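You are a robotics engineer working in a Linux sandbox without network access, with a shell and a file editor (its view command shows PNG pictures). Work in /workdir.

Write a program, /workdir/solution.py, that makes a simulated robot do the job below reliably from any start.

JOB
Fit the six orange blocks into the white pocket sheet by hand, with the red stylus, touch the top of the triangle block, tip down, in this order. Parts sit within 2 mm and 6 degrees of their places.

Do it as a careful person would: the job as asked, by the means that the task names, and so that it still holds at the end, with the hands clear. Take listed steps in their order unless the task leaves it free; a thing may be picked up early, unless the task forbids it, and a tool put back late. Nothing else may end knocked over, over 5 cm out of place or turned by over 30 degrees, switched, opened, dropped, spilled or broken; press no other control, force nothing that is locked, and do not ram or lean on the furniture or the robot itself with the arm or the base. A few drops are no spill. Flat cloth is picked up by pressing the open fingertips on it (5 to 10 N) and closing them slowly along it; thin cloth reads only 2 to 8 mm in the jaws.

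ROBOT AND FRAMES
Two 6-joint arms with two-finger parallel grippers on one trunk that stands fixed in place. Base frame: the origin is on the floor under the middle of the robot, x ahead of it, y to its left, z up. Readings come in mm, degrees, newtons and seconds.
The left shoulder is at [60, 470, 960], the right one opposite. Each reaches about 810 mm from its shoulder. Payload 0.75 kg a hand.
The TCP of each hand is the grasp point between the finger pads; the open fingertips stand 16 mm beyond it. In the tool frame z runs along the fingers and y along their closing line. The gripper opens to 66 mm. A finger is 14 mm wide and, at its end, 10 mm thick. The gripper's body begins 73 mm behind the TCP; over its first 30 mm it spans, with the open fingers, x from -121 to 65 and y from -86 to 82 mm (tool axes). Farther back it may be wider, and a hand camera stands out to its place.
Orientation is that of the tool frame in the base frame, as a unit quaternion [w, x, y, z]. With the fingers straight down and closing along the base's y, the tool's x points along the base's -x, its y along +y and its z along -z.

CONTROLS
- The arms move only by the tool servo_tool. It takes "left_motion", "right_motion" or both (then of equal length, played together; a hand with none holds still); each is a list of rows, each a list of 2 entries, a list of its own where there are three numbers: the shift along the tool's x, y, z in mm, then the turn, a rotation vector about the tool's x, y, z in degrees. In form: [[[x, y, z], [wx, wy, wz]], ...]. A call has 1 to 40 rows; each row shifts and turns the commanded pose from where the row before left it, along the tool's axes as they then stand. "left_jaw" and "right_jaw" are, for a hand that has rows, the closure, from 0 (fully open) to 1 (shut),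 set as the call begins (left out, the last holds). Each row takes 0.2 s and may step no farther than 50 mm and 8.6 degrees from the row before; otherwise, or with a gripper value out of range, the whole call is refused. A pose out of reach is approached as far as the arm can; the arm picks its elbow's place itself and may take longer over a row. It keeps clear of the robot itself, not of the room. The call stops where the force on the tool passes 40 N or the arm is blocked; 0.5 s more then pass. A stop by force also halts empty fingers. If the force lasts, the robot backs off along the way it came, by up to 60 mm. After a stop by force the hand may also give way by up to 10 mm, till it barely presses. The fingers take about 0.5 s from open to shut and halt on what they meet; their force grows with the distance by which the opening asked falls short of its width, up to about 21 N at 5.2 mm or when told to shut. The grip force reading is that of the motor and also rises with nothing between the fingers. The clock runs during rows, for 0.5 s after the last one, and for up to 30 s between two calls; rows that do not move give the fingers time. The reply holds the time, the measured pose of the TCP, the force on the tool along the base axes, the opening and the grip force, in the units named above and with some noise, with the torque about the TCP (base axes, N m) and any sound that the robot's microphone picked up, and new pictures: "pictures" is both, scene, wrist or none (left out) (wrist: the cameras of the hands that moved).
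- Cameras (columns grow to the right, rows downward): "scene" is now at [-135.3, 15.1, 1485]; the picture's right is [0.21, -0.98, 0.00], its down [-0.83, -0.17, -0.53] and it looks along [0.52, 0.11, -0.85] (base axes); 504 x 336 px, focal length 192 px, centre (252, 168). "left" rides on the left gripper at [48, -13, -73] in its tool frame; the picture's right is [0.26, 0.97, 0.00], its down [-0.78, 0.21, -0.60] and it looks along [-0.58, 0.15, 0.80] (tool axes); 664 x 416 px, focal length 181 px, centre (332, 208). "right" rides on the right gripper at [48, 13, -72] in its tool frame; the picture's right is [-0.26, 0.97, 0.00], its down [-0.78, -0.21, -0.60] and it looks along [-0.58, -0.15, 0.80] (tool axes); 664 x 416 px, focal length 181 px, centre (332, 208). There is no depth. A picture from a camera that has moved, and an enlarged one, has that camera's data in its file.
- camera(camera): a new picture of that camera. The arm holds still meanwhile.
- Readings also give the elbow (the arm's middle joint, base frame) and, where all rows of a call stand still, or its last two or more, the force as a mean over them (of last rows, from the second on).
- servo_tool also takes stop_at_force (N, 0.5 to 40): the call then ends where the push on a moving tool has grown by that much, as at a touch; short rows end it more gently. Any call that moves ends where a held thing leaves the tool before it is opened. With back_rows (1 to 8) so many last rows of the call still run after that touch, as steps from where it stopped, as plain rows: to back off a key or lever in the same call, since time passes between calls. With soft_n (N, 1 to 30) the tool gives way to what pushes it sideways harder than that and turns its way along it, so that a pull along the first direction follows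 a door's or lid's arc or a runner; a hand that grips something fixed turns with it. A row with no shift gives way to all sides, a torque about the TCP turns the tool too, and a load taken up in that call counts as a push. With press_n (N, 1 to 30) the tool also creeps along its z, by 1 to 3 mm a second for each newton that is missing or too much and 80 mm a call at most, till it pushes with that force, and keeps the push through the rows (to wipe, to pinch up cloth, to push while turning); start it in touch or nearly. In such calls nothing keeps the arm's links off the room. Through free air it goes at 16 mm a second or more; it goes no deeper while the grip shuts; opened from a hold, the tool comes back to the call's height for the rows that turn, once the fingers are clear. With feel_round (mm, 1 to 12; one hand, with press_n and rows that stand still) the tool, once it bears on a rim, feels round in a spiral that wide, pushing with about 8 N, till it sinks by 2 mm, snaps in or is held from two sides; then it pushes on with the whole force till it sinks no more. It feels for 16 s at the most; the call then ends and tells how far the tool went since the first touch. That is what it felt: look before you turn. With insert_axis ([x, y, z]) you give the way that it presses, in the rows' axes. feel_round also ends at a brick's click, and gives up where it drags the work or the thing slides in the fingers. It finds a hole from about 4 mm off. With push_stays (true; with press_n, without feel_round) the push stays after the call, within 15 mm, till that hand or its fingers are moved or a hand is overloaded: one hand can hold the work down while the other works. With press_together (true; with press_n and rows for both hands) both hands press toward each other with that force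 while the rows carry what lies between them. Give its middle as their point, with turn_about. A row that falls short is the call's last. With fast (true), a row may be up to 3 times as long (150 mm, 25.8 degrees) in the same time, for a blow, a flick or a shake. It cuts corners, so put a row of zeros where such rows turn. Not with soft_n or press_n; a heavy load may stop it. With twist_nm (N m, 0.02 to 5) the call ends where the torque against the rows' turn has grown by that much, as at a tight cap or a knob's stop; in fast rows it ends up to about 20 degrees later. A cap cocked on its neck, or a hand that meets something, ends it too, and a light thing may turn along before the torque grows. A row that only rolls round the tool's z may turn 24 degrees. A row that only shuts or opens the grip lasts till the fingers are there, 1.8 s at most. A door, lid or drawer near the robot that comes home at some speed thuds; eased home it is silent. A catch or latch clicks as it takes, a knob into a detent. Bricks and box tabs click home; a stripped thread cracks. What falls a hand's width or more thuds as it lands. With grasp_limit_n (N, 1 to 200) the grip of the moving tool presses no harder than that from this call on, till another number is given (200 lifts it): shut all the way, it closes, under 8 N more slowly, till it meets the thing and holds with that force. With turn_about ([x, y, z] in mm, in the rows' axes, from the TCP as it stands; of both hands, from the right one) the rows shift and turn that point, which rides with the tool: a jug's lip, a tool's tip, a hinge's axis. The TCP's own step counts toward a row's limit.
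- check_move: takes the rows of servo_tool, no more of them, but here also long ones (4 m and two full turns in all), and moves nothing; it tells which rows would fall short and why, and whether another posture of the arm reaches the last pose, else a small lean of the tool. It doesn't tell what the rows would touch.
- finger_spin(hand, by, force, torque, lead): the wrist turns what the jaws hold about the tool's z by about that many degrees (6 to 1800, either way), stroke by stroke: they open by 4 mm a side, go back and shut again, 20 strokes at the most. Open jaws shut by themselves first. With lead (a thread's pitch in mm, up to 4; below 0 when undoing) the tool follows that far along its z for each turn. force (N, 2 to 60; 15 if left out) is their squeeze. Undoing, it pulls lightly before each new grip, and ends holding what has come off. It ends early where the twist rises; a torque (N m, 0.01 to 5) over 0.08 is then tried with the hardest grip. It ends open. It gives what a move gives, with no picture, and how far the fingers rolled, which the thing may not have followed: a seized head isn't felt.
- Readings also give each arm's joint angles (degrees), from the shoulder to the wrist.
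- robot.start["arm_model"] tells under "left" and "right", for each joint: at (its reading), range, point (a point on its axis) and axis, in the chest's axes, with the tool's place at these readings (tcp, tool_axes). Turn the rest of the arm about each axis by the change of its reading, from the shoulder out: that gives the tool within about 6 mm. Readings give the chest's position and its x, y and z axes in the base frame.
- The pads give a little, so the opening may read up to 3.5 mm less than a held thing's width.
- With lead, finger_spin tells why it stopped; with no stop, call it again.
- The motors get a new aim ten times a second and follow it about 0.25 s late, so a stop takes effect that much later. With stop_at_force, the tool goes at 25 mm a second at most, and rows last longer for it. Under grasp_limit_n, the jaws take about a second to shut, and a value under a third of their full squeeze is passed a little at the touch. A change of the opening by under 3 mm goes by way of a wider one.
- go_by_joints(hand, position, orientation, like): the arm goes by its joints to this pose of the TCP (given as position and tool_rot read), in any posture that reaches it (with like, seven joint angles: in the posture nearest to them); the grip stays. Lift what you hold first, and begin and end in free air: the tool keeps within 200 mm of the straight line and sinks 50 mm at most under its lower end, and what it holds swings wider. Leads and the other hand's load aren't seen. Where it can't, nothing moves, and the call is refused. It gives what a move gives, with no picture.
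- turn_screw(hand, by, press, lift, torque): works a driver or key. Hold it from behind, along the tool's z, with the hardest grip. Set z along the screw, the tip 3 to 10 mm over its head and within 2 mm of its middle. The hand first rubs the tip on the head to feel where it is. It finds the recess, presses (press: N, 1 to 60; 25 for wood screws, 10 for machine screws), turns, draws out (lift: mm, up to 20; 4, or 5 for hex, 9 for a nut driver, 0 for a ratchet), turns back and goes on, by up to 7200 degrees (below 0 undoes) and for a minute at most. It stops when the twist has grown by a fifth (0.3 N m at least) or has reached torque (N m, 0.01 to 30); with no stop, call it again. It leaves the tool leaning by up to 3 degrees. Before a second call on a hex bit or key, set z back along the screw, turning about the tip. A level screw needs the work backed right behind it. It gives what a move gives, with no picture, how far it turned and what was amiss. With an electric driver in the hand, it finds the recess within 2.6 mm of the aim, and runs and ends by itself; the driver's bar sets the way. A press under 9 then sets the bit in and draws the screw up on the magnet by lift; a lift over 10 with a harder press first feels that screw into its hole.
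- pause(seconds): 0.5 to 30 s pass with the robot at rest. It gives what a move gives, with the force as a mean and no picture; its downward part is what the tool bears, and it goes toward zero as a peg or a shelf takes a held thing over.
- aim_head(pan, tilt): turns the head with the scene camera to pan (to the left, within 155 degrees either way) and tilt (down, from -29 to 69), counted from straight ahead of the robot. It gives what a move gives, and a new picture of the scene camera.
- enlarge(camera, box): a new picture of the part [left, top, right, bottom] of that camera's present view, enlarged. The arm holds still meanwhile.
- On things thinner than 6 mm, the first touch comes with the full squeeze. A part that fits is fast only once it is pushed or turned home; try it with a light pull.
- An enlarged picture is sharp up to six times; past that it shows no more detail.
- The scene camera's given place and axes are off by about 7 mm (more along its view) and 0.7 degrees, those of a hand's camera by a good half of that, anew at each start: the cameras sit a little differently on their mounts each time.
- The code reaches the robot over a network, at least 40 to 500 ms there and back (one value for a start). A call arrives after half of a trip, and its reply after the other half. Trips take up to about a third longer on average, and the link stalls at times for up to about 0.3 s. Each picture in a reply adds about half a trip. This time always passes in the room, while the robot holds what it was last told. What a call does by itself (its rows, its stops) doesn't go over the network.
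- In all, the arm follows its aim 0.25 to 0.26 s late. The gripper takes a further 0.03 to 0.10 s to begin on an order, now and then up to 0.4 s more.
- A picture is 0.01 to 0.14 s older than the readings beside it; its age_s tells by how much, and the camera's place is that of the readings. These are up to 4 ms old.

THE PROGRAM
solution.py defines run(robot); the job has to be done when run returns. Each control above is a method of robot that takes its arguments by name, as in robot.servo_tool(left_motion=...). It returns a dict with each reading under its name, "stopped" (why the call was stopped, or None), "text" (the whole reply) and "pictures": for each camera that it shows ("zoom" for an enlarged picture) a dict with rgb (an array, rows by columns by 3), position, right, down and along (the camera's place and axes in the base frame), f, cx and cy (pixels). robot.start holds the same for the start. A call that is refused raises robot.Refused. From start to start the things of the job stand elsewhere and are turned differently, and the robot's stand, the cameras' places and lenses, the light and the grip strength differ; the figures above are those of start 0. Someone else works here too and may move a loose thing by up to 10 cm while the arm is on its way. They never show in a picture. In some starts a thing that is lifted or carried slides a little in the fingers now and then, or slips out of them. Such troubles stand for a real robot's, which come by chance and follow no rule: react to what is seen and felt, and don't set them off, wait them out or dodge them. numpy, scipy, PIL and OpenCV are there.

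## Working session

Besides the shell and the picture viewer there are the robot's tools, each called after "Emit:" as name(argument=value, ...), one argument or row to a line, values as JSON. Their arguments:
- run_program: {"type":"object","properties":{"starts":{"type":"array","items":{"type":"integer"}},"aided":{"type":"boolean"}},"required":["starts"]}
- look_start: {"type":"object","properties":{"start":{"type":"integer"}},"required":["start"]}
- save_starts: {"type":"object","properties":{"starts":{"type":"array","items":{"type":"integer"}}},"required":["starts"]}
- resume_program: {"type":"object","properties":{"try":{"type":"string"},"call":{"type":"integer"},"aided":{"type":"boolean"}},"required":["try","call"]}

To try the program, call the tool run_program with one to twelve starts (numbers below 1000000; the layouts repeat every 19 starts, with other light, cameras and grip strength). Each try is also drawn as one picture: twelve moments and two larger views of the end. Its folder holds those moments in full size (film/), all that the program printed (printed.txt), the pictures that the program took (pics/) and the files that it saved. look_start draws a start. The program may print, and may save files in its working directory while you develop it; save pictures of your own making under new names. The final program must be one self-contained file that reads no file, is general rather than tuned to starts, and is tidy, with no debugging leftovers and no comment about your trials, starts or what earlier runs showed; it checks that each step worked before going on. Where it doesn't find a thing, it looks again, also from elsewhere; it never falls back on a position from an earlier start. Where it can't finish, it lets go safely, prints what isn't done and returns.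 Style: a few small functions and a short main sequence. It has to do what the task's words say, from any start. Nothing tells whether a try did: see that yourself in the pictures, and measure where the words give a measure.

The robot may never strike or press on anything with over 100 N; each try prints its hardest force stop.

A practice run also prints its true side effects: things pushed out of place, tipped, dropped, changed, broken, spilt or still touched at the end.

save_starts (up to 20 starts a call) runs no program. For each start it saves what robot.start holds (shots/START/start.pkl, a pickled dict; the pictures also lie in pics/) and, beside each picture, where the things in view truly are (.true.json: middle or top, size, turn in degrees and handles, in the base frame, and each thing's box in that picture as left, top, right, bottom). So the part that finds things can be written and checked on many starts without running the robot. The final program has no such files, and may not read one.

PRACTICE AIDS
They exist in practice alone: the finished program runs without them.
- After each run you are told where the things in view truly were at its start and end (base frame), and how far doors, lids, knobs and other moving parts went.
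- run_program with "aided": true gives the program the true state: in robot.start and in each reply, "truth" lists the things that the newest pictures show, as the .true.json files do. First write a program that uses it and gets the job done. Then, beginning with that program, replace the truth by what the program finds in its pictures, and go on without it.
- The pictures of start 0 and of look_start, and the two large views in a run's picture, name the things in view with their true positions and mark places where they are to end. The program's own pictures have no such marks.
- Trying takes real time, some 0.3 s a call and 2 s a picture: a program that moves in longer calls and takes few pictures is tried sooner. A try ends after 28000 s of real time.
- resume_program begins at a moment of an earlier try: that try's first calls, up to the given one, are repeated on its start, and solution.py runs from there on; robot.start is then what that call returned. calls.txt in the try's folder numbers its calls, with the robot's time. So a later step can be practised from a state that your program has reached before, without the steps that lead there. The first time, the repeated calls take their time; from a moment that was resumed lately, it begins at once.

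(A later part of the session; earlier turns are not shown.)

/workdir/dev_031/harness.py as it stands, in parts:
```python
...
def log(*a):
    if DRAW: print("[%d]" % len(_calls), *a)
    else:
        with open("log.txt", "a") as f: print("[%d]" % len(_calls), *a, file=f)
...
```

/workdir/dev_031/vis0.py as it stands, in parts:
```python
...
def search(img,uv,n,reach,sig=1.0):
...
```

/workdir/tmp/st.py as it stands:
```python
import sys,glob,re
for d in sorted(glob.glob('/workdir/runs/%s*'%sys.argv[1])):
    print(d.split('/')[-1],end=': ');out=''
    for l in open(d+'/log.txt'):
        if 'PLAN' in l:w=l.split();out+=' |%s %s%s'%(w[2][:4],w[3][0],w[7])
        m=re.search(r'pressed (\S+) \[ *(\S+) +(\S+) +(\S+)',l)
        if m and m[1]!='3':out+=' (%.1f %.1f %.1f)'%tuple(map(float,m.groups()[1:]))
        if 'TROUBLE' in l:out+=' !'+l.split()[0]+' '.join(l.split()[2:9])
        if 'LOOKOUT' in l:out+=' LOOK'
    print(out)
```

Emit:
run_program(
  starts=[38,39,40,41,42,43,44,45],
)

```text
start 38: the program ran to its end; ended at 534 s after 323 calls; force stops 0; side effects: none; picture: runs/031_start38/film.png
truly, at the start (base frame, mm): square block middle [512.0, -99.0, 759.0], turned -34.0 degrees; triangle block middle [381.0, -107.0, 763.0], turned -105.0 degrees; semicircle block middle [393.0, 22.0, 763.0], turned -85.0 degrees; pentagon block middle [463.0, 13.0, 763.0], turned -102.0 degrees; diamond block middle [384.0, -42.0, 763.0], turned -13.0 degrees; trapezoid block middle [466.0, -209.0, 759.0], turned 134.0 degrees; red stylus middle [547.0, 34.0, 808.0], turned -83.0 degrees; pocket sheet middle [455.0, 195.0, 756.0], turned -90.0 degrees; left latch lever middle [621.0, 325.0, 822.0], turned to -0.0 degrees (shut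 0.0, open 110.0); carrying handle middle [619.0, 165.0, 789.0], turned to -0.0 degrees (shut 0.0, open 90.0); left latch loop middle [621.0, 325.0, 809.0], turned to 0.0 degrees (shut 0.0, open 170.0); stylus stand middle [547.0, 34.0, 772.0], turned -83.0 degrees; right latch lever middle [621.0, 5.0, 822.0], turned to -0.0 degrees (shut 0.0, open 110.0); block tray middle [418.0, -46.0, 754.0], turned -97.0 degrees; right latch loop middle [621.0, 5.0, 809.0], turned to 0.0 degrees (shut 0.0, open 170.0); power switch middle [623.0, -73.0, 805.0], turned to 12.0 degrees (shut -12.0, open 12.0)
truly, at the end (base frame, mm): square block middle [417.0, 266.0, 765.0], turned 147.0 degrees; triangle block middle [495.0, 198.0, 765.0], turned -66.0 degrees; semicircle block middle [491.0, 125.0, 765.0], turned -127.0 degrees; pentagon block middle [419.0, 124.0, 765.0], turned -142.0 degrees; diamond block middle [489.0, 266.0, 765.0], turned -38.0 degrees; trapezoid block middle [418.0, 196.0, 765.0], turned -62.0 degrees; red stylus middle [546.0, 36.0, 808.0], turned -88.0 degrees; left latch lever middle [621.0, 325.0, 822.0], turned to -0.0 degrees (shut 0.0, open 110.0); left latch loop middle [621.0, 325.0, 809.0], turned to 0.0 degrees (shut 0.0, open 170.0); pocket sheet middle [454.0, 196.0, 756.0], turned -90.0 degrees; touch pointer middle [635.0, -525.0, 755.0], turned -90.0 degrees
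truly, parts that move: left latch lever turns from 0 (shut) to 110 (open) degrees: -0 at the start, -0 to -0 on the way, -0 at the end; carrying handle turns from 0 (shut) to 90 (open) degrees: -0 at the start, -0 to -0 on the way, -0 at the end; left latch loop turns from 0 (shut) to 170 (open) degrees: 0 at the start, 0 to 0 on the way, 0 at the end; right latch lever turns from 0 (shut) to 110 (open) degrees: -0 at the start, -0 to -0 on the way, -0 at the end; right latch loop turns from 0 (shut) to 170 (open) degrees: 0 at the start, 0 to 0 on the way, 0 at the end; power switch turns from -12 (shut) to 12 (open) degrees: 12 at the start, 12 to 12 on the way, 12 at the end; stop button rim turns from 0 (shut) to 50 (open) degrees: -0 at the start, -0 to -0 on the way, -0 at the end; emergency stop button slides from 0 (shut) to 4 (open) mm: -0 at the start, -0 to -0 on the way, -0 at the end
Trouble: the fingers landed on something
Done.
real time 459 s, calls 323, pictures 118

start 39: the program ran to its end; ended at 635 s after 361 calls; force stops 0; side effects: none; picture: runs/031_start39/film.png
truly, at the start (base frame, mm): square block middle [482.0, -48.0, 763.0], turned -90.0 degrees; triangle block middle [347.0, -161.0, 759.0], turned -136.0 degrees; semicircle block middle [421.0, 24.0, 763.0], turned -84.0 degrees; pentagon block middle [491.0, 16.0, 763.0], turned -101.0 degrees; diamond block middle [322.0, 22.0, 759.0], turned 108.0 degrees; trapezoid block middle [428.0, -208.0, 759.0], turned 16.0 degrees; red stylus middle [581.0, -42.0, 808.0], turned -100.0 degrees; block tray middle [448.0, -44.0, 754.0], turned -96.0 degrees; pocket sheet middle [455.0, 195.0, 756.0], turned -90.0 degrees; power switch middle [623.0, -73.0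, 805.0], turned to 12.0 degrees (shut -12.0, open 12.0); stylus stand middle [581.0, -42.0, 772.0], turned -100.0 degrees; right latch lever middle [621.0, 5.0, 822.0], turned to -0.0 degrees (shut 0.0, open 110.0); stop button rim middle [689.0, -96.0, 854.0], turned to -0.0 degrees (shut 0.0, open 50.0); emergency stop button middle [689.0, -96.0, 854.0], slid to -0.0 (shut 0.0, open 4.0); keypad cord middle [682.0, -200.0, 760.0]; capture key middle [686.0, -269.0, 776.0], slid to -0.0 (shut 0.0, open 3.0)
truly, at the end (base frame, mm): square block middle [420.0, 263.0, 765.0], turned -33.0 degrees; triangle block middle [488.0, 197.0, 765.0], turned 54.0 degrees; semicircle block middle [494.0, 122.0, 765.0], turned -128.0 degrees; pentagon block middle [423.0, 123.0, 765.0], turned -70.0 degrees; diamond block middle [493.0, 263.0, 765.0], turned 142.0 degrees; trapezoid block middle [421.0, 192.0, 765.0], turned -62.0 degrees; red stylus middle [581.0, -41.0, 808.0], turned -102.0 degrees; left latch lever middle [621.0, 325.0, 822.0], turned to -0.0 degrees (shut 0.0, open 110.0); left latch loop middle [621.0, 325.0, 809.0], turned to 0.0 degrees (shut 0.0, open 170.0); pocket sheet middle [457.0, 193.0, 756.0], turned -90.0 degrees; touch pointer middle [635.0, -525.0, 755.0], turned -90.0 degrees
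truly, parts that move: power switch turns from -12 (shut) to 12 (open) degrees: 12 at the start, 12 to 12 on the way, 12 at the end; right latch lever turns from 0 (shut) to 110 (open) degrees: -0 at the start, -0 to -0 on the way, -0 at the end; stop button rim turns from 0 (shut) to 50 (open) degrees: -0 at the start, -0 to -0 on the way, -0 at the end; emergency stop button slides from 0 (shut) to 4 (open) mm: -0 at the start, -0 to -0 on the way, -0 at the end; capture key slides from 0 (shut) to 3 (open) mm: -0 at the start, -0 to -0 on the way, -0 at the end; teach key slides from 0 (shut) to 3 (open) mm: -0 at the start, -0 to -0 on the way, -0 at the end; left latch lever turns from 0 (shut) to 110 (open) degrees: -0 at the start, -0 to -0 on the way, -0 at the end; left latch loop turns from 0 (shut) to 170 (open) degrees: 0 at the start, 0 to 0 on the way, 0 at the end
Trouble: the left arm fell short: stopped in row 8 (left hand): the held thing left the tool; the commanded pose is now the measured one
Done.
real time 532 s, calls 361, pictures 144

start 40: the program ran to its end; ended at 547 s after 332 calls; force stops 0; side effects: none; picture: runs/031_start40/film.png
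truly, at the start (base frame, mm): square block middle [471.0, -141.0, 763.0], turned -85.0 degrees; triangle block middle [331.0, -167.0, 759.0], turned 167.0 degrees; semicircle block middle [324.0, -94.0, 759.0], turned 96.0 degrees; pentagon block middle [473.0, -77.0, 763.0], turned -96.0 degrees; diamond block middle [401.0, -140.0, 763.0], turned -7.0 degrees; trapezoid block middle [446.0, -207.0, 763.0], turned 9.0 degrees; red stylus middle [559.0, -64.0, 808.0], turned -101.0 degrees; block tray middle [436.0, -140.0, 754.0], turned -91.0 degrees; power switch middle [623.0, -173.0, 805.0], turned to 12.0 degrees (shut -12.0, open 12.0); right latch lever middle [621.0, -95.0, 822.0], turned to -0.0 degrees (shut 0.0, open 110.0); right latch loop middle [621.0, -95.0, 809.0], turned to 0.0 degrees (shut 0.0, open 170.0); stylus stand middle [559.0, -64.0, 772.0], turned -101.0 degrees; pocket sheet middle [455.0, 95.0, 756.0], turned -90.0 degrees; stop button rim middle [689.0, -196.0, 854.0], turned to -0.0 degrees (shut 0.0, open 50.0); emergency stop button middle [689.0, -196.0, 854.0], slid to -0.0 (shut 0.0, open 4.0); keypad cord middle [682.0, -300.0, 760.0]
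truly, at the end (base frame, mm): square block middle [419.0, 164.0, 765.0], turned -33.0 degrees; triangle block middle [489.0, 88.0, 765.0], turned -6.0 degrees; semicircle block middle [491.0, 23.0, 765.0], turned -128.0 degrees; pentagon block middle [420.0, 25.0, 765.0], turned -70.0 degrees; diamond block middle [490.0, 165.0, 765.0], turned -38.0 degrees; trapezoid block middle [417.0, 95.0, 765.0], turned -62.0 degrees; red stylus middle [560.0, -63.0, 808.0], turned -94.0 degrees; left latch lever middle [621.0, 225.0, 822.0], turned to -0.0 degrees (shut 0.0, open 110.0)
truly, parts that move: power switch turns from -12 (shut) to 12 (open) degrees: 12 at the start, 12 to 12 on the way, 12 at the end; right latch lever turns from 0 (shut) to 110 (open) degrees: -0 at the start, -0 to -0 on the way, -0 at the end; right latch loop turns from 0 (shut) to 170 (open) degrees: 0 at the start, 0 to 0 on the way, 0 at the end; stop button rim turns from 0 (shut) to 50 (open) degrees: -0 at the start, -0 to -0 on the way, -0 at the end; emergency stop button slides from 0 (shut) to 4 (open) mm: -0 at the start, -0 to -0 on the way, -0 at the end; left latch lever turns from 0 (shut) to 110 (open) degrees: -0 at the start, -0 to -0 on the way, -0 at the end; left latch loop turns from 0 (shut) to 170 (open) degrees: 0 at the start, 0 to 0 on the way, 0 at the end; carrying handle turns from 0 (shut) to 90 (open) degrees: -0 at the start, -0 to -0 on the way, -0 at the end
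Trouble: the left arm fell short: stopped in row 14 (left hand): the held thing left the tool; the commanded pose is now the measured one
Done.
real time 468 s, calls 332, pictures 132

start 41: the program ran to its end; ended at 509 s after 327 calls; force stops 0; side effects: none; picture: runs/031_start41/film.png
truly, at the start (base frame, mm): square block middle [418.0, -111.0, 763.0], turned -85.0 degrees; triangle block middle [274.0, -245.0, 759.0], turned 153.0 degrees; semicircle block middle [343.0, -61.0, 763.0], turned -164.0 degrees; pentagon block middle [422.0, -47.0, 763.0], turned -96.0 degrees; diamond block middle [348.0, -110.0, 763.0], turned -7.0 degrees; trapezoid block middle [369.0, -229.0, 759.0], turned -41.0 degrees; red stylus middle [503.0, -24.0, 808.0], turned -84.0 degrees; block tray middle [383.0, -110.0, 754.0], turned -91.0 degrees; pocket sheet middle [405.0, 145.0, 756.0], turned -90.0 degrees; stylus stand middle [504.0, -24.0, 772.0], turned -84.0 degrees; right latch lever middle [571.0, -45.0, 822.0], turned to -0.0 degrees (shut 0.0, open 110.0); power switch middle [573.0, -123.0, 805.0], turned to 12.0 degrees (shut -12.0, open 12.0); right latch loop middle [571.0, -45.0, 809.0], turned to 0.0 degrees (shut 0.0, open 170.0); carrying handle middle [569.0, 115.0, 789.0], turned to -0.0 degrees (shut 0.0, open 90.0); stop button rim middle [639.0, -146.0, 854.0], turned to -0.0 degrees (shut 0.0, open 50.0); emergency stop button middle [639.0, -146.0, 854.0], slid to -0.0 (shut 0.0, open 4.0)
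truly, at the end (base frame, mm): square block middle [372.0, 215.0, 765.0], turned -33.0 degrees; triangle block middle [443.0, 139.0, 765.0], turned 174.0 degrees; semicircle block middle [444.0, 74.0, 765.0], turned -128.0 degrees; pentagon block middle [372.0, 76.0, 765.0], turned -70.0 degrees; diamond block middle [443.0, 215.0, 765.0], turned -38.0 degrees; trapezoid block middle [370.0, 145.0, 765.0], turned -62.0 degrees; red stylus middle [505.0, -21.0, 808.0], turned -79.0 degrees; left latch lever middle [571.0, 275.0, 822.0], turned to -0.0 degrees (shut 0.0, open 110.0); left latch loop middle [571.0, 275.0, 809.0], turned to 0.0 degrees (shut 0.0, open 170.0); touch pointer middle [585.0, -575.0, 755.0], turned -90.0 degrees; save key middle [636.0, -421.0, 776.0], slid to -0.0 (shut 0.0, open 3.0); calibrate key middle [636.0, -387.0, 776.0], slid to -0.0 (shut 0.0, open 3.0); teach key middle [636.0, -353.0, 776.0], slid to -0.0 (shut 0.0, open 3.0); memory stick middle [644.0, -473.0, 754.0], turned -82.0 degrees; pocket sheet middle [407.0, 145.0, 756.0], turned -90.0 degrees; vision keypad middle [650.0, -370.0, 762.0], turned -90.0 degrees
truly, parts that move: right latch lever turns from 0 (shut) to 110 (open) degrees: -0 at the start, -0 to -0 on the way, -0 at the end; power switch turns from -12 (shut) to 12 (open) degrees: 12 at the start, 12 to 12 on the way, 12 at the end; right latch loop turns from 0 (shut) to 170 (open) degrees: 0 at the start, 0 to 0 on the way, 0 at the end; carrying handle turns from 0 (shut) to 90 (open) degrees: -0 at the start, -0 to -0 on the way, -0 at the end; stop button rim turns from 0 (shut) to 50 (open) degrees: -0 at the start, -0 to -0 on the way, -0 at the end; emergency stop button slides from 0 (shut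) to 4 (open) mm: -0 at the start, -0 to -0 on the way, -0 at the end; left latch lever turns from 0 (shut) to 110 (open) degrees: -0 at the start, -0 to -0 on the way, -0 at the end; left latch loop turns from 0 (shut) to 170 (open) degrees: 0 at the start, 0 to 0 on the way, 0 at the end
Done.
real time 459 s, calls 327, pictures 125

start 42: the program ran to its end; ended at 441 s after 299 calls; force stops 0; side effects: none; picture: runs/031_start42/film.png
truly, at the start (base frame, mm): square block middle [428.0, -189.0, 759.0], turned 106.0 degrees; triangle block middle [333.0, -313.0, 759.0], turned -33.0 degrees; semicircle block middle [228.0, -117.0, 759.0], turned -88.0 degrees; pentagon block middle [371.0, -103.0, 763.0], turned 97.0 degrees; diamond block middle [295.0, -145.0, 763.0], turned -6.0 degrees; trapezoid block middle [365.0, -209.0, 763.0], turned -104.0 degrees; red stylus middle [466.0, -119.0, 808.0], turned -92.0 degrees; pocket sheet middle [355.0, 95.0, 756.0], turned -90.0 degrees; teach key middle [586.0, -403.0, 776.0], slid to -0.0 (shut 0.0, open 3.0); capture key middle [586.0, -369.0, 776.0], slid to -0.0 (shut 0.0, open 3.0); calibrate key middle [586.0, -437.0, 776.0], slid to -0.0 (shut 0.0, open 3.0); carrying handle middle [519.0, 65.0, 789.0], turned to -0.0 degrees (shut 0.0, open 90.0); stop button rim middle [589.0, -196.0, 854.0], turned to -0.0 degrees (shut 0.0, open 50.0); save key middle [586.0, -471.0, 776.0], slid to -0.0 (shut 0.0, open 3.0); left latch lever middle [521.0, 225.0, 822.0], turned to -0.0 degrees (shut 0.0, open 110.0); vision keypad middle [600.0, -420.0, 762.0], turned -90.0 degrees
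truly, at the end (base frame, mm): square block middle [319.0, 164.0, 765.0], turned 147.0 degrees; triangle block middle [396.0, 97.0, 765.0], turned -66.0 degrees; semicircle block middle [391.0, 24.0, 765.0], turned -128.0 degrees; pentagon block middle [317.0, 23.0, 765.0], turned 146.0 degrees; diamond block middle [391.0, 165.0, 765.0], turned 142.0 degrees; trapezoid block middle [319.0, 94.0, 765.0], turned -62.0 degrees; red stylus middle [466.0, -120.0, 808.0], turned -90.0 degrees; save key middle [586.0, -471.0, 776.0], slid to -0.0 (shut 0.0, open 3.0); left latch lever middle [521.0, 225.0, 822.0], turned to -0.0 degrees (shut 0.0, open 110.0); left latch loop middle [521.0, 225.0, 809.0], turned to 0.0 degrees (shut 0.0, open 170.0); touch pointer middle [535.0, -625.0, 755.0], turned -90.0 degrees; vision keypad middle [600.0, -420.0, 762.0], turned -90.0 degrees; memory stick middle [594.0, -523.0, 754.0], turned -82.0 degrees; keypad cord middle [582.0, -300.0, 760.0]; stop button rim middle [589.0, -196.0, 854.0], turned to -0.0 degrees (shut 0.0, open 50.0); emergency stop button middle [589.0, -196.0, 854.0], slid to -0.0 (shut 0.0, open 4.0)
truly, parts that move: teach key slides from 0 (shut) to 3 (open) mm: -0 at the start, -0 to -0 on the way, -0 at the end; capture key slides from 0 (shut) to 3 (open) mm: -0 at the start, -0 to -0 on the way, -0 at the end; calibrate key slides from 0 (shut) to 3 (open) mm: -0 at the start, -0 to -0 on the way, -0 at the end; carrying handle turns from 0 (shut) to 90 (open) degrees: -0 at the start, -0 to -0 on the way, -0 at the end; stop button rim turns from 0 (shut) to 50 (open) degrees: -0 at the start, -0 to -0 on the way, -0 at the end; save key slides from 0 (shut) to 3 (open) mm: -0 at the start, -0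 to -0 on the way, -0 at the end; left latch lever turns from 0 (shut) to 110 (open) degrees: -0 at the start, -0 to -0 on the way, -0 at the end; power switch turns from -12 (shut) to 12 (open) degrees: 12 at the start, 12 to 12 on the way, 12 at the end
Done.
real time 423 s, calls 299, pictures 126

start 43: the program ran to its end; ended at 526 s after 335 calls; force stops 0; side effects: none; picture: runs/031_start43/film.png
truly, at the start (base frame, mm): square block middle [446.0, -95.0, 763.0], turned -88.0 degrees; triangle block middle [515.0, -235.0, 759.0], turned 89.0 degrees; semicircle block middle [364.0, -11.0, 763.0], turned -73.0 degrees; pentagon block middle [452.0, -32.0, 763.0], turned -99.0 degrees; diamond block middle [376.0, -91.0, 763.0], turned -10.0 degrees; trapezoid block middle [562.0, -141.0, 759.0], turned 172.0 degrees; red stylus middle [575.0, -42.0, 808.0], turned -89.0 degrees; pocket sheet middle [455.0, 145.0, 756.0], turned -90.0 degrees; block tray middle [411.0, -93.0, 754.0], turned -94.0 degrees; carrying handle middle [619.0, 115.0, 789.0], turned to -0.0 degrees (shut 0.0, open 90.0); stylus stand middle [575.0, -42.0, 772.0], turned -89.0 degrees; left latch lever middle [621.0, 275.0, 822.0], turned to -0.0 degrees (shut 0.0, open 110.0); left latch loop middle [621.0, 275.0, 809.0], turned to 0.0 degrees (shut 0.0, open 170.0)
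truly, at the end (base frame, mm): square block middle [419.0, 215.0, 765.0], turned -33.0 degrees; triangle block middle [491.0, 140.0, 765.0], turned 174.0 degrees; semicircle block middle [492.0, 75.0, 765.0], turned -128.0 degrees; pentagon block middle [421.0, 77.0, 765.0], turned -70.0 degrees; diamond block middle [490.0, 216.0, 765.0], turned -38.0 degrees; trapezoid block middle [418.0, 145.0, 765.0], turned -62.0 degrees; red stylus middle [578.0, -42.0, 808.0], turned -85.0 degrees; left latch lever middle [621.0, 275.0, 822.0], turned to -0.0 degrees (shut 0.0, open 110.0); left latch loop middle [621.0, 275.0, 809.0], turned to 0.0 degrees (shut 0.0, open 170.0); touch pointer middle [635.0, -575.0, 755.0], turned -90.0 degrees; save key middle [686.0, -421.0, 776.0], slid to -0.0 (shut 0.0, open 3.0); pocket sheet middle [455.0, 146.0, 756.0], turned -90.0 degrees; calibrate key middle [686.0, -387.0, 776.0], slid to -0.0 (shut 0.0, open 3.0)
truly, parts that move: carrying handle turns from 0 (shut) to 90 (open) degrees: -0 at the start, -0 to -0 on the way, -0 at the end; left latch lever turns from 0 (shut) to 110 (open) degrees: -0 at the start, -0 to -0 on the way, -0 at the end; left latch loop turns from 0 (shut) to 170 (open) degrees: 0 at the start, 0 to 0 on the way, 0 at the end; right latch lever turns from 0 (shut) to 110 (open) degrees: -0 at the start, -0 to -0 on the way, -0 at the end; right latch loop turns from 0 (shut) to 170 (open) degrees: 0 at the start, 0 to 0 on the way, 0 at the end; power switch turns from -12 (shut) to 12 (open) degrees: 12 at the start, 12 to 12 on the way, 12 at the end; stop button rim turns from 0 (shut) to 50 (open) degrees: -0 at the start, -0 to -0 on the way, -0 at the end; calibrate key slides from 0 (shut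) to 3 (open) mm: -0 at the start, -0 to -0 on the way, -0 at the end
Trouble: the fingers did not close as planned
Done.
real time 464 s, calls 335, pictures 134

start 44: the program ran to its end; ended at 670 s after 354 calls; force stops 0; side effects: none; picture: runs/031_start44/film.png
truly, at the start (base frame, mm): square block middle [451.0, -95.0, 763.0], turned -108.0 degrees; triangle block middle [405.0, -157.0, 763.0], turned -99.0 degrees; semicircle block middle [403.0, -28.0, 763.0], turned -79.0 degrees; pentagon block middle [473.0, -29.0, 763.0], turned -96.0 degrees; diamond block middle [338.0, -69.0, 759.0], turned -129.0 degrees; trapezoid block middle [528.0, -239.0, 759.0], turned -143.0 degrees; red stylus middle [579.0, -82.0, 808.0], turned -88.0 degrees; block tray middle [435.0, -93.0, 754.0], turned -91.0 degrees; pocket sheet middle [455.0, 145.0, 756.0], turned -90.0 degrees; power switch middle [623.0, -123.0, 805.0], turned to 12.0 degrees (shut -12.0, open 12.0); right latch lever middle [621.0, -45.0, 822.0], turned to -0.0 degrees (shut 0.0, open 110.0); stylus stand middle [579.0, -82.0, 772.0], turned -88.0 degrees; carrying handle middle [619.0, 115.0, 789.0], turned to -0.0 degrees (shut 0.0, open 90.0); right latch loop middle [621.0, -45.0, 809.0], turned to 0.0 degrees (shut 0.0, open 170.0); stop button rim middle [689.0, -146.0, 854.0], turned to -0.0 degrees (shut 0.0, open 50.0); emergency stop button middle [689.0, -146.0, 854.0], slid to -0.0 (shut 0.0, open 4.0)
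truly, at the end (base frame, mm): square block middle [421.0, 215.0, 765.0], turned -123.0 degrees; triangle block middle [488.0, 148.0, 765.0], turned 54.0 degrees; semicircle block middle [494.0, 73.0, 765.0], turned -128.0 degrees; pentagon block middle [423.0, 76.0, 765.0], turned -70.0 degrees; diamond block middle [493.0, 214.0, 765.0], turned 142.0 degrees; trapezoid block middle [421.0, 144.0, 765.0], turned -62.0 degrees; red stylus middle [579.0, -79.0, 808.0], turned -84.0 degrees; left latch lever middle [621.0, 275.0, 822.0], turned to -0.0 degrees (shut 0.0, open 110.0); touch pointer middle [635.0, -575.0, 755.0], turned -90.0 degrees
truly, parts that move: power switch turns from -12 (shut) to 12 (open) degrees: 12 at the start, 12 to 12 on the way, 12 at the end; right latch lever turns from 0 (shut) to 110 (open) degrees: -0 at the start, -0 to -0 on the way, -0 at the end; carrying handle turns from 0 (shut) to 90 (open) degrees: -0 at the start, -0 to -0 on the way, -0 at the end; right latch loop turns from 0 (shut) to 170 (open) degrees: 0 at the start, 0 to 0 on the way, 0 at the end; stop button rim turns from 0 (shut) to 50 (open) degrees: -0 at the start, -0 to -0 on the way, -0 at the end; emergency stop button slides from 0 (shut) to 4 (open) mm: -0 at the start, -0 to -0 on the way, -0 at the end; left latch lever turns from 0 (shut) to 110 (open) degrees: -0 at the start, -0 to -0 on the way, -0 at the end; left latch loop turns from 0 (shut) to 170 (open) degrees: 0 at the start, 0 to 0 on the way, 0 at the end
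Trouble: the left arm does not reach there
Done.
real time 549 s, calls 354, pictures 141

start 45: the program ran to its end; ended at 509 s after 283 calls; force stops 0; side effects: none; picture: runs/031_start45/film.png
truly, at the start (base frame, mm): square block middle [415.0, -45.0, 763.0], turned -84.0 degrees; triangle block middle [273.0, -14.0, 759.0], turned 29.0 degrees; semicircle block middle [346.0, 19.0, 763.0], turned -78.0 degrees; pentagon block middle [417.0, 19.0, 763.0], turned -95.0 degrees; diamond block middle [345.0, -45.0, 763.0], turned -6.0 degrees; trapezoid block middle [403.0, -213.0, 759.0], turned -138.0 degrees; red stylus middle [524.0, -29.0, 808.0], turned -90.0 degrees; pocket sheet middle [405.0, 195.0, 756.0], turned -90.0 degrees; left latch lever middle [571.0, 325.0, 822.0], turned to -0.0 degrees (shut 0.0, open 110.0); carrying handle middle [569.0, 165.0, 789.0], turned to -0.0 degrees (shut 0.0, open 90.0); left latch loop middle [571.0, 325.0, 809.0], turned to 0.0 degrees (shut 0.0, open 170.0); block tray middle [380.0, -45.0, 754.0], turned -90.0 degrees; right latch lever middle [571.0, 5.0, 822.0], turned to -0.0 degrees (shut 0.0, open 110.0); power switch middle [573.0, -73.0, 805.0], turned to 12.0 degrees (shut -12.0, open 12.0); stylus stand middle [524.0, -29.0, 772.0], turned -90.0 degrees; stop button rim middle [639.0, -96.0, 854.0], turned to -0.0 degrees (shut 0.0, open 50.0)
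truly, at the end (base frame, mm): square block middle [368.0, 265.0, 765.0], turned 147.0 degrees; triangle block middle [436.0, 199.0, 765.0], turned 54.0 degrees; semicircle block middle [441.0, 124.0, 765.0], turned -128.0 degrees; pentagon block middle [370.0, 126.0, 765.0], turned -70.0 degrees; diamond block middle [440.0, 265.0, 765.0], turned -38.0 degrees; trapezoid block middle [369.0, 195.0, 765.0], turned -62.0 degrees; red stylus middle [523.0, -28.0, 808.0], turned -92.0 degrees; left latch lever middle [571.0, 325.0, 822.0], turned to -0.0 degrees (shut 0.0, open 110.0); left latch loop middle [571.0, 325.0, 809.0], turned to 0.0 degrees (shut 0.0, open 170.0); pocket sheet middle [405.0, 195.0, 756.0], turned -90.0 degrees; touch pointer middle [585.0, -525.0, 755.0], turned -90.0 degrees; memory stick middle [644.0, -423.0, 754.0], turned -82.0 degrees
truly, parts that move: left latch lever turns from 0 (shut) to 110 (open) degrees: -0 at the start, -0 to -0 on the way, -0 at the end; carrying handle turns from 0 (shut) to 90 (open) degrees: -0 at the start, -0 to -0 on the way, -0 at the end; left latch loop turns from 0 (shut) to 170 (open) degrees: 0 at the start, 0 to 0 on the way, 0 at the end; right latch lever turns from 0 (shut) to 110 (open) degrees: -0 at the start, -0 to -0 on the way, -0 at the end; power switch turns from -12 (shut) to 12 (open) degrees: 12 at the start, 12 to 12 on the way, 12 at the end; stop button rim turns from 0 (shut) to 50 (open) degrees: -0 at the start, -0 to -0 on the way, -0 at the end; emergency stop button slides from 0 (shut) to 4 (open) mm: -0 at the start, -0 to -0 on the way, -0 at the end; save key slides from 0 (shut) to 3 (open) mm: -0 at the start, -0 to -0 on the way, -0 at the end
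Trouble: the square block is not where it was seen
Done.
real time 435 s, calls 283, pictures 113
```

```bash
cd /workdir; python3 tmp/st.py 031; for s in 38 39 40 43 44; do echo == $s; grep -B14 -A9 TROUBLE runs/031_start$s/log.txt | grep -v 'sits?' | cut -c1-170; done
```

```text
031_start38:  |diam l8 (-0.7 -0.8 -0.2) |pent l8 (1.8 -1.1 -0.5) |semi l16 (-0.5 1.2 0.2) |tria l24 ![133]the fingers landed on something |trap r0 |trap l0 (0.1 0.7 -0.6) |tria l24 (1.1 0.4 -0.6) |squa r8 |squa l0 (0.6 -0.4 -0.5) |styl l32 (1.9 -1.1 -1.4) (-0.3 0.2 0.7) (1.1 0.4 0.5)
031_start39:  |diam l0 (-0.8 -0.3 -0.7) |semi l0 (-0.6 2.0 4.8) (-0.9 2.7 5.4) (-1.2 0.5 -0.2) |pent l16 (0.2 -1.1 -0.7) |tria r0 |tria l8 ![174]the left arm fell short: stopped in |tria l0 (0.7 -0.1 -0.4) |trap r0 |trap l8 (0.7 0.3 3.9) (-0.0 0.6 -0.4) |squa r8 |squa l0 (-0.1 -0.5 -0.4) |styl l48 (1.1 -0.2 -1.4) (-0.5 0.7 -0.9) (1.8 0.7 0.1)
031_start40:  |pent r8 (0.5 0.1 -0.5) |trap r24 (0.1 0.3 -0.6) |semi r24 (-0.5 -0.4 -1.2) |squa r8 |squa l0 (0.5 -0.2 -0.5) |tria r8 |tria l0 ![207]the left arm fell short: stopped in |tria l0 (-0.1 -0.4 -0.8) |diam r8 |diam l0 (0.5 -0.2 -0.7) |styl r40 (0.7 0.4 -1.0) (0.3 -0.8 0.0) (0.5 0.2 0.6)
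031_start41:  |pent r16 (-0.1 0.8 -0.5) |diam l24 (0.5 -1.2 0.2) |semi r24 (-1.1 -0.5 -1.0) |tria r0 |tria l8 (-0.9 -1.4 0.2) |trap r0 |trap l8 (-0.3 -0.2 -0.3) |squa r0 |squa l8 (-1.1 0.2 -0.1) |styl l32 (1.6 -3.0 -0.1) (0.9 0.8 -0.3) (0.8 1.6 0.8)
031_start42:  |pent r0 (1.1 -0.2 -0.7) |trap r8 (-1.2 1.1 3.7) (0.3 1.0 -0.8) |tria r24 (1.7 0.0 -0.0) |diam r0 |diam l0 (-0.3 -0.2 -0.6) |squa r8 |squa l0 (0.4 -0.3 -0.4) |semi r0 (-1.1 -0.5 -0.2) |styl r32 (0.5 1.4 -0.7) (-0.3 -0.4 -0.0) (-0.1 1.6 0.8)
031_start43:  |semi l0 (1.5 1.7 4.0) (1.4 0.7 -0.3) |pent l16 (-0.0 -0.9 -0.4) |diam l16 (0.5 0.5 -0.3) |squa r0 |squa l8 (-0.0 -1.3 -0.7) |tria r0 ![182]the fingers did not close as planned |tria r0 |tria l8 (0.4 -0.8 -0.6) |trap r32 |trap l0 (0.1 0.1 -0.5) |styl l44 (1.3 -1.9 -0.2) (-1.2 2.6 -5.2) (1.5 -0.4 1.8)
031_start44:  |semi l8 (0.2 0.9 5.0) (-0.1 1.2 5.1) (0.5 -0.5 -0.9) |pent l16 (0.2 0.3 -0.3) |diam l8 ![107]the left arm does not reach there |diam l16 (0.2 -0.7 -0.4) |tria r0 |tria l8 (-0.1 0.5 4.2) (-0.5 -0.2 3.9) |squa r0 |squa l8 (2.1 0.2 3.4) (-0.6 0.0 -0.6) |trap r0 |trap l8 (0.2 -0.1 -0.5) |styl r52 (0.8 -0.2 0.1) (0.1 -0.1 -0.9) (1.8 2.0 0.6)
031_start45:  |pent l0 (0.5 -0.1 -0.6) |tria l0 (0.5 0.7 -0.6) |semi l0 (-0.5 1.0 -0.8) |diam l8 (0.7 -1.0 -0.8) |squa l16 ![159]the square block is not where it |squa l8 (-0.5 0.1 -0.4) |trap r0 |trap l0 (-0.0 0.3 -0.5) |styl l32 (1.4 -0.9 -2.1) (2.1 -2.7 -2.1) (0.3 0.2 1.2) (0.8 0.3 0.4)
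== 38
[121] survey: sheet [449.32 196.33 768.21] -89.89 seated ['diamond', 'pentagon', 'semicircle'] loose ['square', 'trapezoid', 'triangle']
[121]   from [ 372.22 -103.66  760.08] [0. 0. 1.] [-6.74 -0.07 27.89]
[121] PLAN triangle left cost 4.9 tilt 24 [485.32 196.4  762.21] 
[124]   see triangle 0.95 [-0.1  -2.64 -0.1 ] [-0.03  0.14 -0.08]
[125]    settle 2.28 1.49 [-0.    0.53 -1.32 -0.02  0.68  0.24]
[126]   see triangle 0.79 [-0.04  0.32  0.03] [-0.02  0.28 -0.13]
[127]    settle 1.44 1.33 [ 0.06  0.2  -0.66 -0.36  0.33 -0.07]
[128]   sunk [-0.36  2.41 -4.05]
[129]    settle 3.05 4.21 [-0.09 -0.24 -0.13  0.25 -0.4   0.11]
[130]    settle 1.83 3.09 [ 0.05  0.2   0.15  0.24 -0.08 -0.5 ]
[131]    settle 2.19 1.14 [-0.1  -0.35  0.91 -0.04 -0.46  0.16]
[132]    settle 2.88 5.59 [-0.09 -0.06 -0.88  0.01  0.53  0.07]
[133]    settle 1.09 3.65 [-0.07  0.74 -0.85 -0.1   0.36  0.1 ]
[133]   sunk [0.65 0.86 3.63]
[133] TROUBLE the fingers landed on something
[139] sheet share 0.92
[139]   tray 1.33 [417.76 -45.86 756.21]
[140]   triangle 1.00 [ 372.22 -103.66  760.07] yaw 15.3 lean 0.0 next 0.42
[140]   square 0.90 [507.72 -95.11 755.44] yaw 58.5 lean 6.9 next 0.39
[140]   trapezoid 0.90 [ 462.15 -205.46  755.34] yaw 136.3 lean 7.1 next 0.44
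[141]   stylus 0.87 [541.73  36.69 763.84] [-0. -0.  1.]
== 39
[161]   trapezoid 0.95 [ 423.64 -204.84  746.02] yaw 15.2 lean 0.0 next 0.43
[162]   stylus 1.00 [577.96 -40.16 754.55] [-0.  0.  1.]
[162] survey: sheet [454.3  195.98 759.22] -90.29 seated ['diamond', 'pentagon', 'semicircle'] loose ['square', 'trapezoid', 'triangle']
[162]   from [409.2   -8.41 750.39] [0. 0. 1.] [-4.47 -4.01 26.31]
[162] PLAN triangle left cost 0.8 tilt 8 [490.3  195.79 753.22] 
[165]   see triangle 0.97 [-1.52 -0.65 -1.07] [-0.06 -0.01 -0.43]
[166]    settle 0.85 0.69 [ 0.14 -0.12  0.11 -0.21 -0.15  0.35]
[167]   see triangle 0.78 [ 0.38  0.15 -0.04] [ 0.01  0.11 -0.  ]
[168]    settle 0.97 1.63 [-0.06  0.07 -0.46  0.26  0.34 -0.13]
[169]   sunk [ 0.91  1.42 -0.59]
[170]   gripped gap 33.9 of 35.2 [ 0.61  1.73 -0.99]
[171]   held triangle 0.91 gap 33.9 [ 1.29  1.54  0.37 -0.04 -0.07  0.2 ]
[173] STOPPED stopped in row 8 (left hand): the held thing left the tool; the commanded pose is now the measured one
[173] LAG [-0.24  0.07  0.06  0.03  0.28 -0.17] [-33.31  48.88  71.67   2.38  51.75 -30.63]
[174] TROUBLE the left arm fell short: stopped in row 8 (left hand): the held thing left the tool; the commanded pose is now the measured one
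[180] sheet share 1.00
[180]   tray 1.71 [445.19 -40.97 747.23]
[183]   square 1.00 [478.87 -45.28 750.95] yaw -0.7 lean 0.0 next 0.41
[183]   trapezoid 0.95 [ 423.64 -204.82  746.03] yaw 15.3 lean 0.0 next 0.43
[183]   triangle 0.88 [470.71 183.84 758.42] yaw 89.7 lean 0.0 next 0.44
[184]   stylus 0.95 [577.52 -40.11 754.82] [-0. -0.  1.]
== 40
[194]   triangle 0.89 [384.88  67.2  760.88] yaw 70.4 lean 0.1 next 0.48
[195]   stylus 0.99 [569.7  -54.81 757.  ] [-0. -0.  1.]
[195] survey: sheet [461.45 101.38 761.83] -89.36 seated ['pentagon', 'semicircle', 'square', 'trapezoid'] loose ['diamond', 'triangle']
[195]   from [384.88  67.2  760.88] [0. 0. 1.] [-3.5   5.87 25.  ]
[195] PLAN triangle left cost 0.5 tilt 0 [497.45 101.78 755.83] 
[198]   see triangle 0.99 [-2.3  -1.44 -0.55] [-0.07  0.14  0.71]
[199]    settle 2.57 0.48 [-0.03  0.21 -0.51 -0.17  0.02  0.1 ]
[200]   see triangle 0.99 [-0.04  0.11  0.35] [-0.05  0.09  0.05]
[201]    settle 0.81 0.54 [ 0.06  0.16 -0.42 -0.1   0.35  0.12]
[202]   sunk [-0.12  0.42  0.05]
[203]   gripped gap 34.0 of 35.3 [ 0.31 -0.46  0.05]
[204]   held triangle 0.94 gap 34.0 [ 1.52 -0.58  0.25 -0.07  0.03 -0.29]
[206] STOPPED stopped in row 14 (left hand): the held thing left the tool; the commanded pose is now the measured one
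[206] LAG [  3.26   6.16 -12.95   0.32   6.34 -30.47] [-45.44  62.96  45.51   2.32  71.73  -7.12]
[207] TROUBLE the left arm fell short: stopped in row 14 (left hand): the held thing left the tool; the commanded pose is now the measured one
[213] sheet share 1.00
[213]   tray 1.43 [ 448.24 -132.08  749.83]
[215]   diamond 0.99 [ 411.99 -133.27  752.93] yaw 174.1 lean 0.0 next 0.45
[215]   triangle 0.98 [486.47  78.47 760.53] yaw 122.6 lean 3.3 next 0.52
[216]   stylus 0.97 [569.25 -54.78 757.3 ] [-0. -0.  1.]
== 43
[172]   tray 1.50 [397.52 -92.47 770.4 ]
[173]   trapezoid 1.00 [ 547.51 -141.92  769.59] yaw 171.4 lean 2.9 next 0.39
[173]   triangle 0.99 [ 506.45 -235.92  769.33] yaw 90.2 lean 0.1 next 0.43
[174]   stylus 0.90 [560.31 -42.7  777.87] [-0.  0.  1.]
[174] survey: sheet [441.1  145.08 782.4 ] -90.07 seated ['diamond', 'pentagon', 'semicircle', 'square'] loose ['trapezoid', 'triangle']
[174]   from [ 506.45 -235.92  769.33] [0. 0. 1.] [ 3.5   5.87 25.  ]
[174] PLAN triangle right cost 5.5 tilt 0 [364.68 -25.1  774.4 ] relay
[177]   see triangle 1.00 [ 1.09  3.03 -2.38] [-0.04 -0.15 -1.02]
[178]    settle 0.92 1.65 [ 0.03 -0.06 -0.25  0.2   0.48 -0.13]
[179]   see triangle 0.97 [ 0.28  0.32 -0.28] [-0.09 -0.15  0.08]
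[180]    settle 1.95 0.74 [-0.15 -0.17  0.18 -0.14 -0.33 -0.06]
[181]   sunk [-0.4   1.89  0.63]
[182]   gripped gap 0.0 of 35.3 [-0.4   2.09  0.53]
[182] TROUBLE the fingers did not close as planned
[188] sheet share 0.99
[188]   tray 1.50 [397.6  -92.49 770.4 ]
[189]   trapezoid 1.00 [ 547.39 -142.06  769.65] yaw 171.1 lean 3.0 next 0.42
[189]   triangle 0.89 [ 509.07 -261.77  769.4 ] yaw 20.9 lean 0.0 next 0.4
[190]   stylus 0.99 [562.1  -42.92 778.52] [-0.03  0.    1.  ]
== 44
[95]   pressed 2.5 [ 0.22  0.31 -0.31 -0.2  -0.11  0.2 ]
[101] sheet share 0.93
[101]   tray 1.25 [436.03 -99.01 750.36]
[103]   square 1.00 [ 448.9  -100.69  754.06] yaw 72.5 lean 0.0 next 0.37
[103]   triangle 1.00 [ 396.99 -161.91  754.55] yaw 21.5 lean 0.0 next 0.47
[103]   diamond 0.95 [336.43 -75.24 749.  ] yaw 50.1 lean 0.1 next 0.55
[103]   trapezoid 0.73 [ 526.54 -244.19  749.4 ] yaw -140.4 lean 0.0 next 0.67
[104]   stylus 1.00 [577.35 -87.16 758.76] [-0.03  0.    1.  ]
[104] survey: sheet [451.42 138.79 762.36] -89.82 seated ['pentagon', 'semicircle'] loose ['diamond', 'square', 'trapezoid', 'triangle']
[104]   from [336.43 -75.24 749.  ] [0. 0. 1.] [-4.84  3.   25.33]
[104] PLAN diamond left cost 5.3 tilt 8 [487.19 208.9  756.36] 
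[107]   see diamond 0.97 [ 0.76 -2.77  2.77] [-0.09 -0.07  1.34]
[107] TROUBLE the left arm does not reach there
[113] sheet share 0.93
[113]   tray 1.25 [436.03 -99.   750.36]
[115]   square 1.00 [ 448.87 -100.69  754.1 ] yaw 72.6 lean 0.0 next 0.38
[115]   triangle 1.00 [ 396.98 -161.9   754.55] yaw 21.5 lean 0.0 next 0.49
[115]   diamond 0.95 [336.34 -75.21 749.13] yaw 50.1 lean 0.1 next 0.55
[115]   trapezoid 0.75 [ 526.53 -244.61  749.61] yaw -143.3 lean 0.0 next 0.68
[116]   stylus 1.00 [577.23 -87.22 758.62] [-0.02  0.01  1.  ]
```

View /workdir/runs/031_start40/film.png

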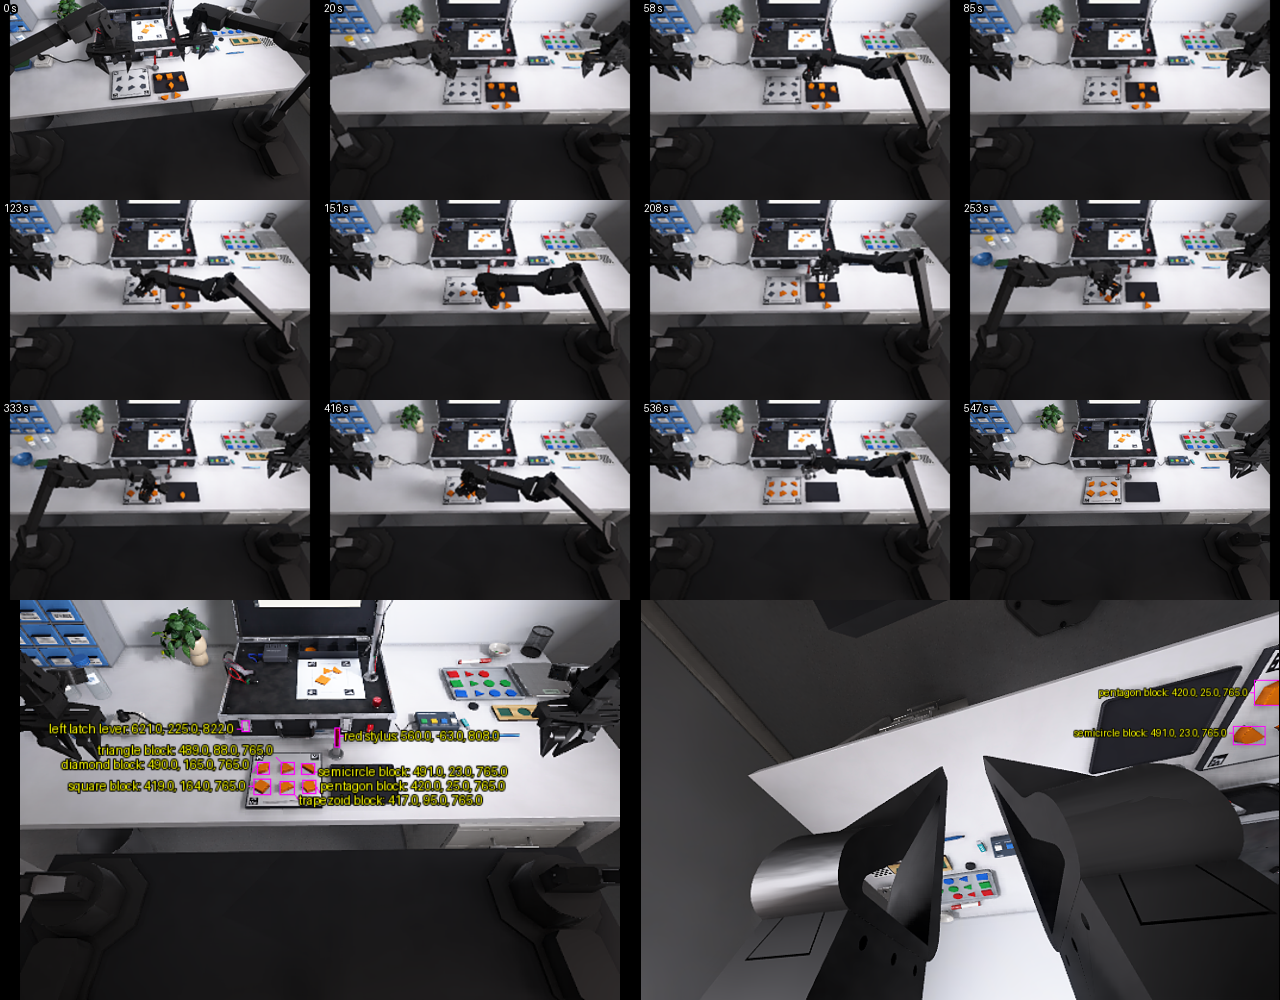

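```bash
cd /workdir; cat > tmp/x1.py <<'EOF'
import glob,re,collections
cnt=collections.Counter()
for d in sorted(glob.glob('/workdir/runs/0[1-3]*')):
    if not glob.glob(d+'/log.txt') or re.search('runs/0(18|19|20|23|24|25)',d):continue
    plan=grip=held=''
    for l in open(d+'/log.txt'):
        if 'PLAN' in l:plan=l.strip();cnt[l.split()[2]]+=1;grip=held=''
        if 'gripped' in l:grip=l.strip()
        if ' held ' in l and 'thing' not in l:held+='\n        '+l.strip()
        if 'TROUBLE' in l and('left the tool' in l or 'did not close' in l or 'not in the fingers' in l):print(d[14:],l.strip()[:70],'\n    ',plan,'\n    ',grip,held)
print(cnt)
EOF
python3 tmp/x1.py; grep -h "gripped gap" runs/02[6-9]*/log.txt runs/03*/log.txt | awk '{k=$6; n[k]++; d=$6-$4; s[k]+=d; if(d>m[k])m[k]=d} END{for(k in n)print k,n[k],s[k]/n[k],m[k]}' | sort -n
```

```text
016_start17 [236] TROUBLE the right arm fell short: stopped in row 5 (right hand): 
     [224] PLAN pentagon right cost 8.4 tilt 32 [468.88  70.51 761.33] 
     [232]   gripped gap 36.6 of 38.0 [ 0.18 -0.04 -0.13] 
        [233]   held pentagon 0.96 gap 36.6 [ 0.67 -0.28  0.57 -0.28 -0.07  0.47]
017_start17 [139] TROUBLE the left arm fell short: stopped in row 1 (left hand): t 
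     [118] PLAN diamond left cost 6.1 tilt 16 [541.65 209.62 761.18] 
     [126]   gripped gap 25.3 of 26.3 [-0.09 -0.03  0.08] 
        [127]   held diamond 0.91 gap 25.3 [ 0.05 -0.08  0.25 -0.07  0.06  0.2 ]
        [132]   held diamond 0.96 gap 25.3 [-0.03  0.11 -0.04  0.05  0.07 -0.23]
        [135]   held diamond 0.96 gap 25.3 [-0.01 -0.03 -0.06  0.02  0.04 -0.01]
017_start18 [313] TROUBLE the left arm fell short: stopped in row 8 (left hand): t 
     [292] PLAN triangle left cost 1.3 tilt 8 [530.17  91.14 760.58] 
     [300]   gripped gap 33.9 of 35.3 [ 0.67  0.25 -0.42] 
        [301]   held triangle 0.98 gap 33.9 [ 0.99  0.02  0.08 -0.02 -0.04 -0.02]
        [306]   held triangle 0.98 gap 33.9 [ 0.07  0.22  0.25 -0.01  0.14 -0.09]
        [311]   held triangle 0.94 gap 33.9 [-0.02  0.18  0.2   0.    0.1   0.06]
022_start16 [252] TROUBLE the left arm fell short: stopped in row 2 (left hand): t 
     [241] PLAN trapezoid left cost 0.3 tilt 0 [322.22 193.05 749.92] 
     [249]   gripped gap 39.3 of 40.9 [ 0.58 -0.1  -0.65] 
        [250]   held trapezoid 1.00 gap 39.3 [-0.22  0.92 -0.25  0.06  0.06 -0.09]
027_start12 [141] TROUBLE the fingers did not close as planned 
     [133] PLAN pentagon left cost 1.2 tilt 8 [412.89 124.43 758.28] 
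     [141]   gripped gap 31.1 of 38.0 [ 0.48  1.11 -0.3 ] 
027_start8 [466] TROUBLE the semicircle is not in the fingers 
     [453] PLAN semicircle left cost 3.2 tilt 16 [334.66 173.79 772.73] 
     [465]   gripped gap 16.8 of 22.0 [ 2.09 10.66 -8.2 ] 
        [466]   held semicircle 0.19 gap 16.8 [ 2.57  5.76  1.23 -0.01 -0.    5.91]
029_start32 [345] TROUBLE the left arm fell short: stopped in row 4 (left hand): t 
     [325] PLAN semicircle left cost 15.4 tilt 16 [399.27  66.1  754.  ] 
     [333]   gripped gap 41.9 of 43.6 [-0.57  0.67  1.05] 
        [334]   held semicircle 0.73 gap 41.9 [-0.42  0.45  0.84  0.03 -0.04 -0.97]
        [339]   held semicircle 0.93 gap 41.9 [-0.02 -0.01 -0.19  0.04 -0.02  0.16]
        [342]   held semicircle 0.94 gap 41.9 [-0.06 -0.03 -0.1   0.02 -0.01  0.33]
029_start33 [138] TROUBLE the right arm fell short: stopped in row 8 (right hand): 
     [121] PLAN triangle right cost 5.9 tilt 24 [479.98  60.3  765.42] 
     [129]   gripped gap 34.1 of 35.3 [0.56 0.04 0.32] 
        [130]   held triangle 0.89 gap 34.1 [ 0.82  0.04 -0.22 -0.04 -0.11 -0.11]
        [135]   held triangle 1.00 gap 33.9 [-0.12  0.02 -0.31 -0.01 -0.27  0.13]
031_start39 [174] TROUBLE the left arm fell short: stopped in row 8 (left hand): t 
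     [162] PLAN triangle left cost 0.8 tilt 8 [490.3  195.79 753.22] 
     [170]   gripped gap 33.9 of 35.2 [ 0.61  1.73 -0.99] 
        [171]   held triangle 0.91 gap 33.9 [ 1.29  1.54  0.37 -0.04 -0.07  0.2 ]
031_start40 [207] TROUBLE the left arm fell short: stopped in row 14 (left hand):  
     [195] PLAN triangle left cost 0.5 tilt 0 [497.45 101.78 755.83] 
     [203]   gripped gap 34.0 of 35.3 [ 0.31 -0.46  0.05] 
        [204]   held triangle 0.94 gap 34.0 [ 1.52 -0.58  0.25 -0.07  0.03 -0.29]
031_start43 [182] TROUBLE the fingers did not close as planned 
     [174] PLAN triangle right cost 5.5 tilt 0 [364.68 -25.1  774.4 ] relay 
     [182]   gripped gap 0.0 of 35.3 [-0.4   2.09  0.53] 
Counter({'square': 114, 'trapezoid': 105, 'triangle': 99, 'diamond': 82, 'pentagon': 78, 'semicircle': 73, 'stylus': 62})
12.5 43 0.839535 1.5
22.0 34 1.43529 5.2
25.0 17 1.13529 1.5
26.3 48 1.04375 1.3
34.0 68 1.12941 1.5
35.2 23 1.28261 1.5
35.3 41 2.17317 35.3
38.0 48 1.42083 6.9
40.9 52 1.31538 1.8
43.6 2 1.65 1.7
```

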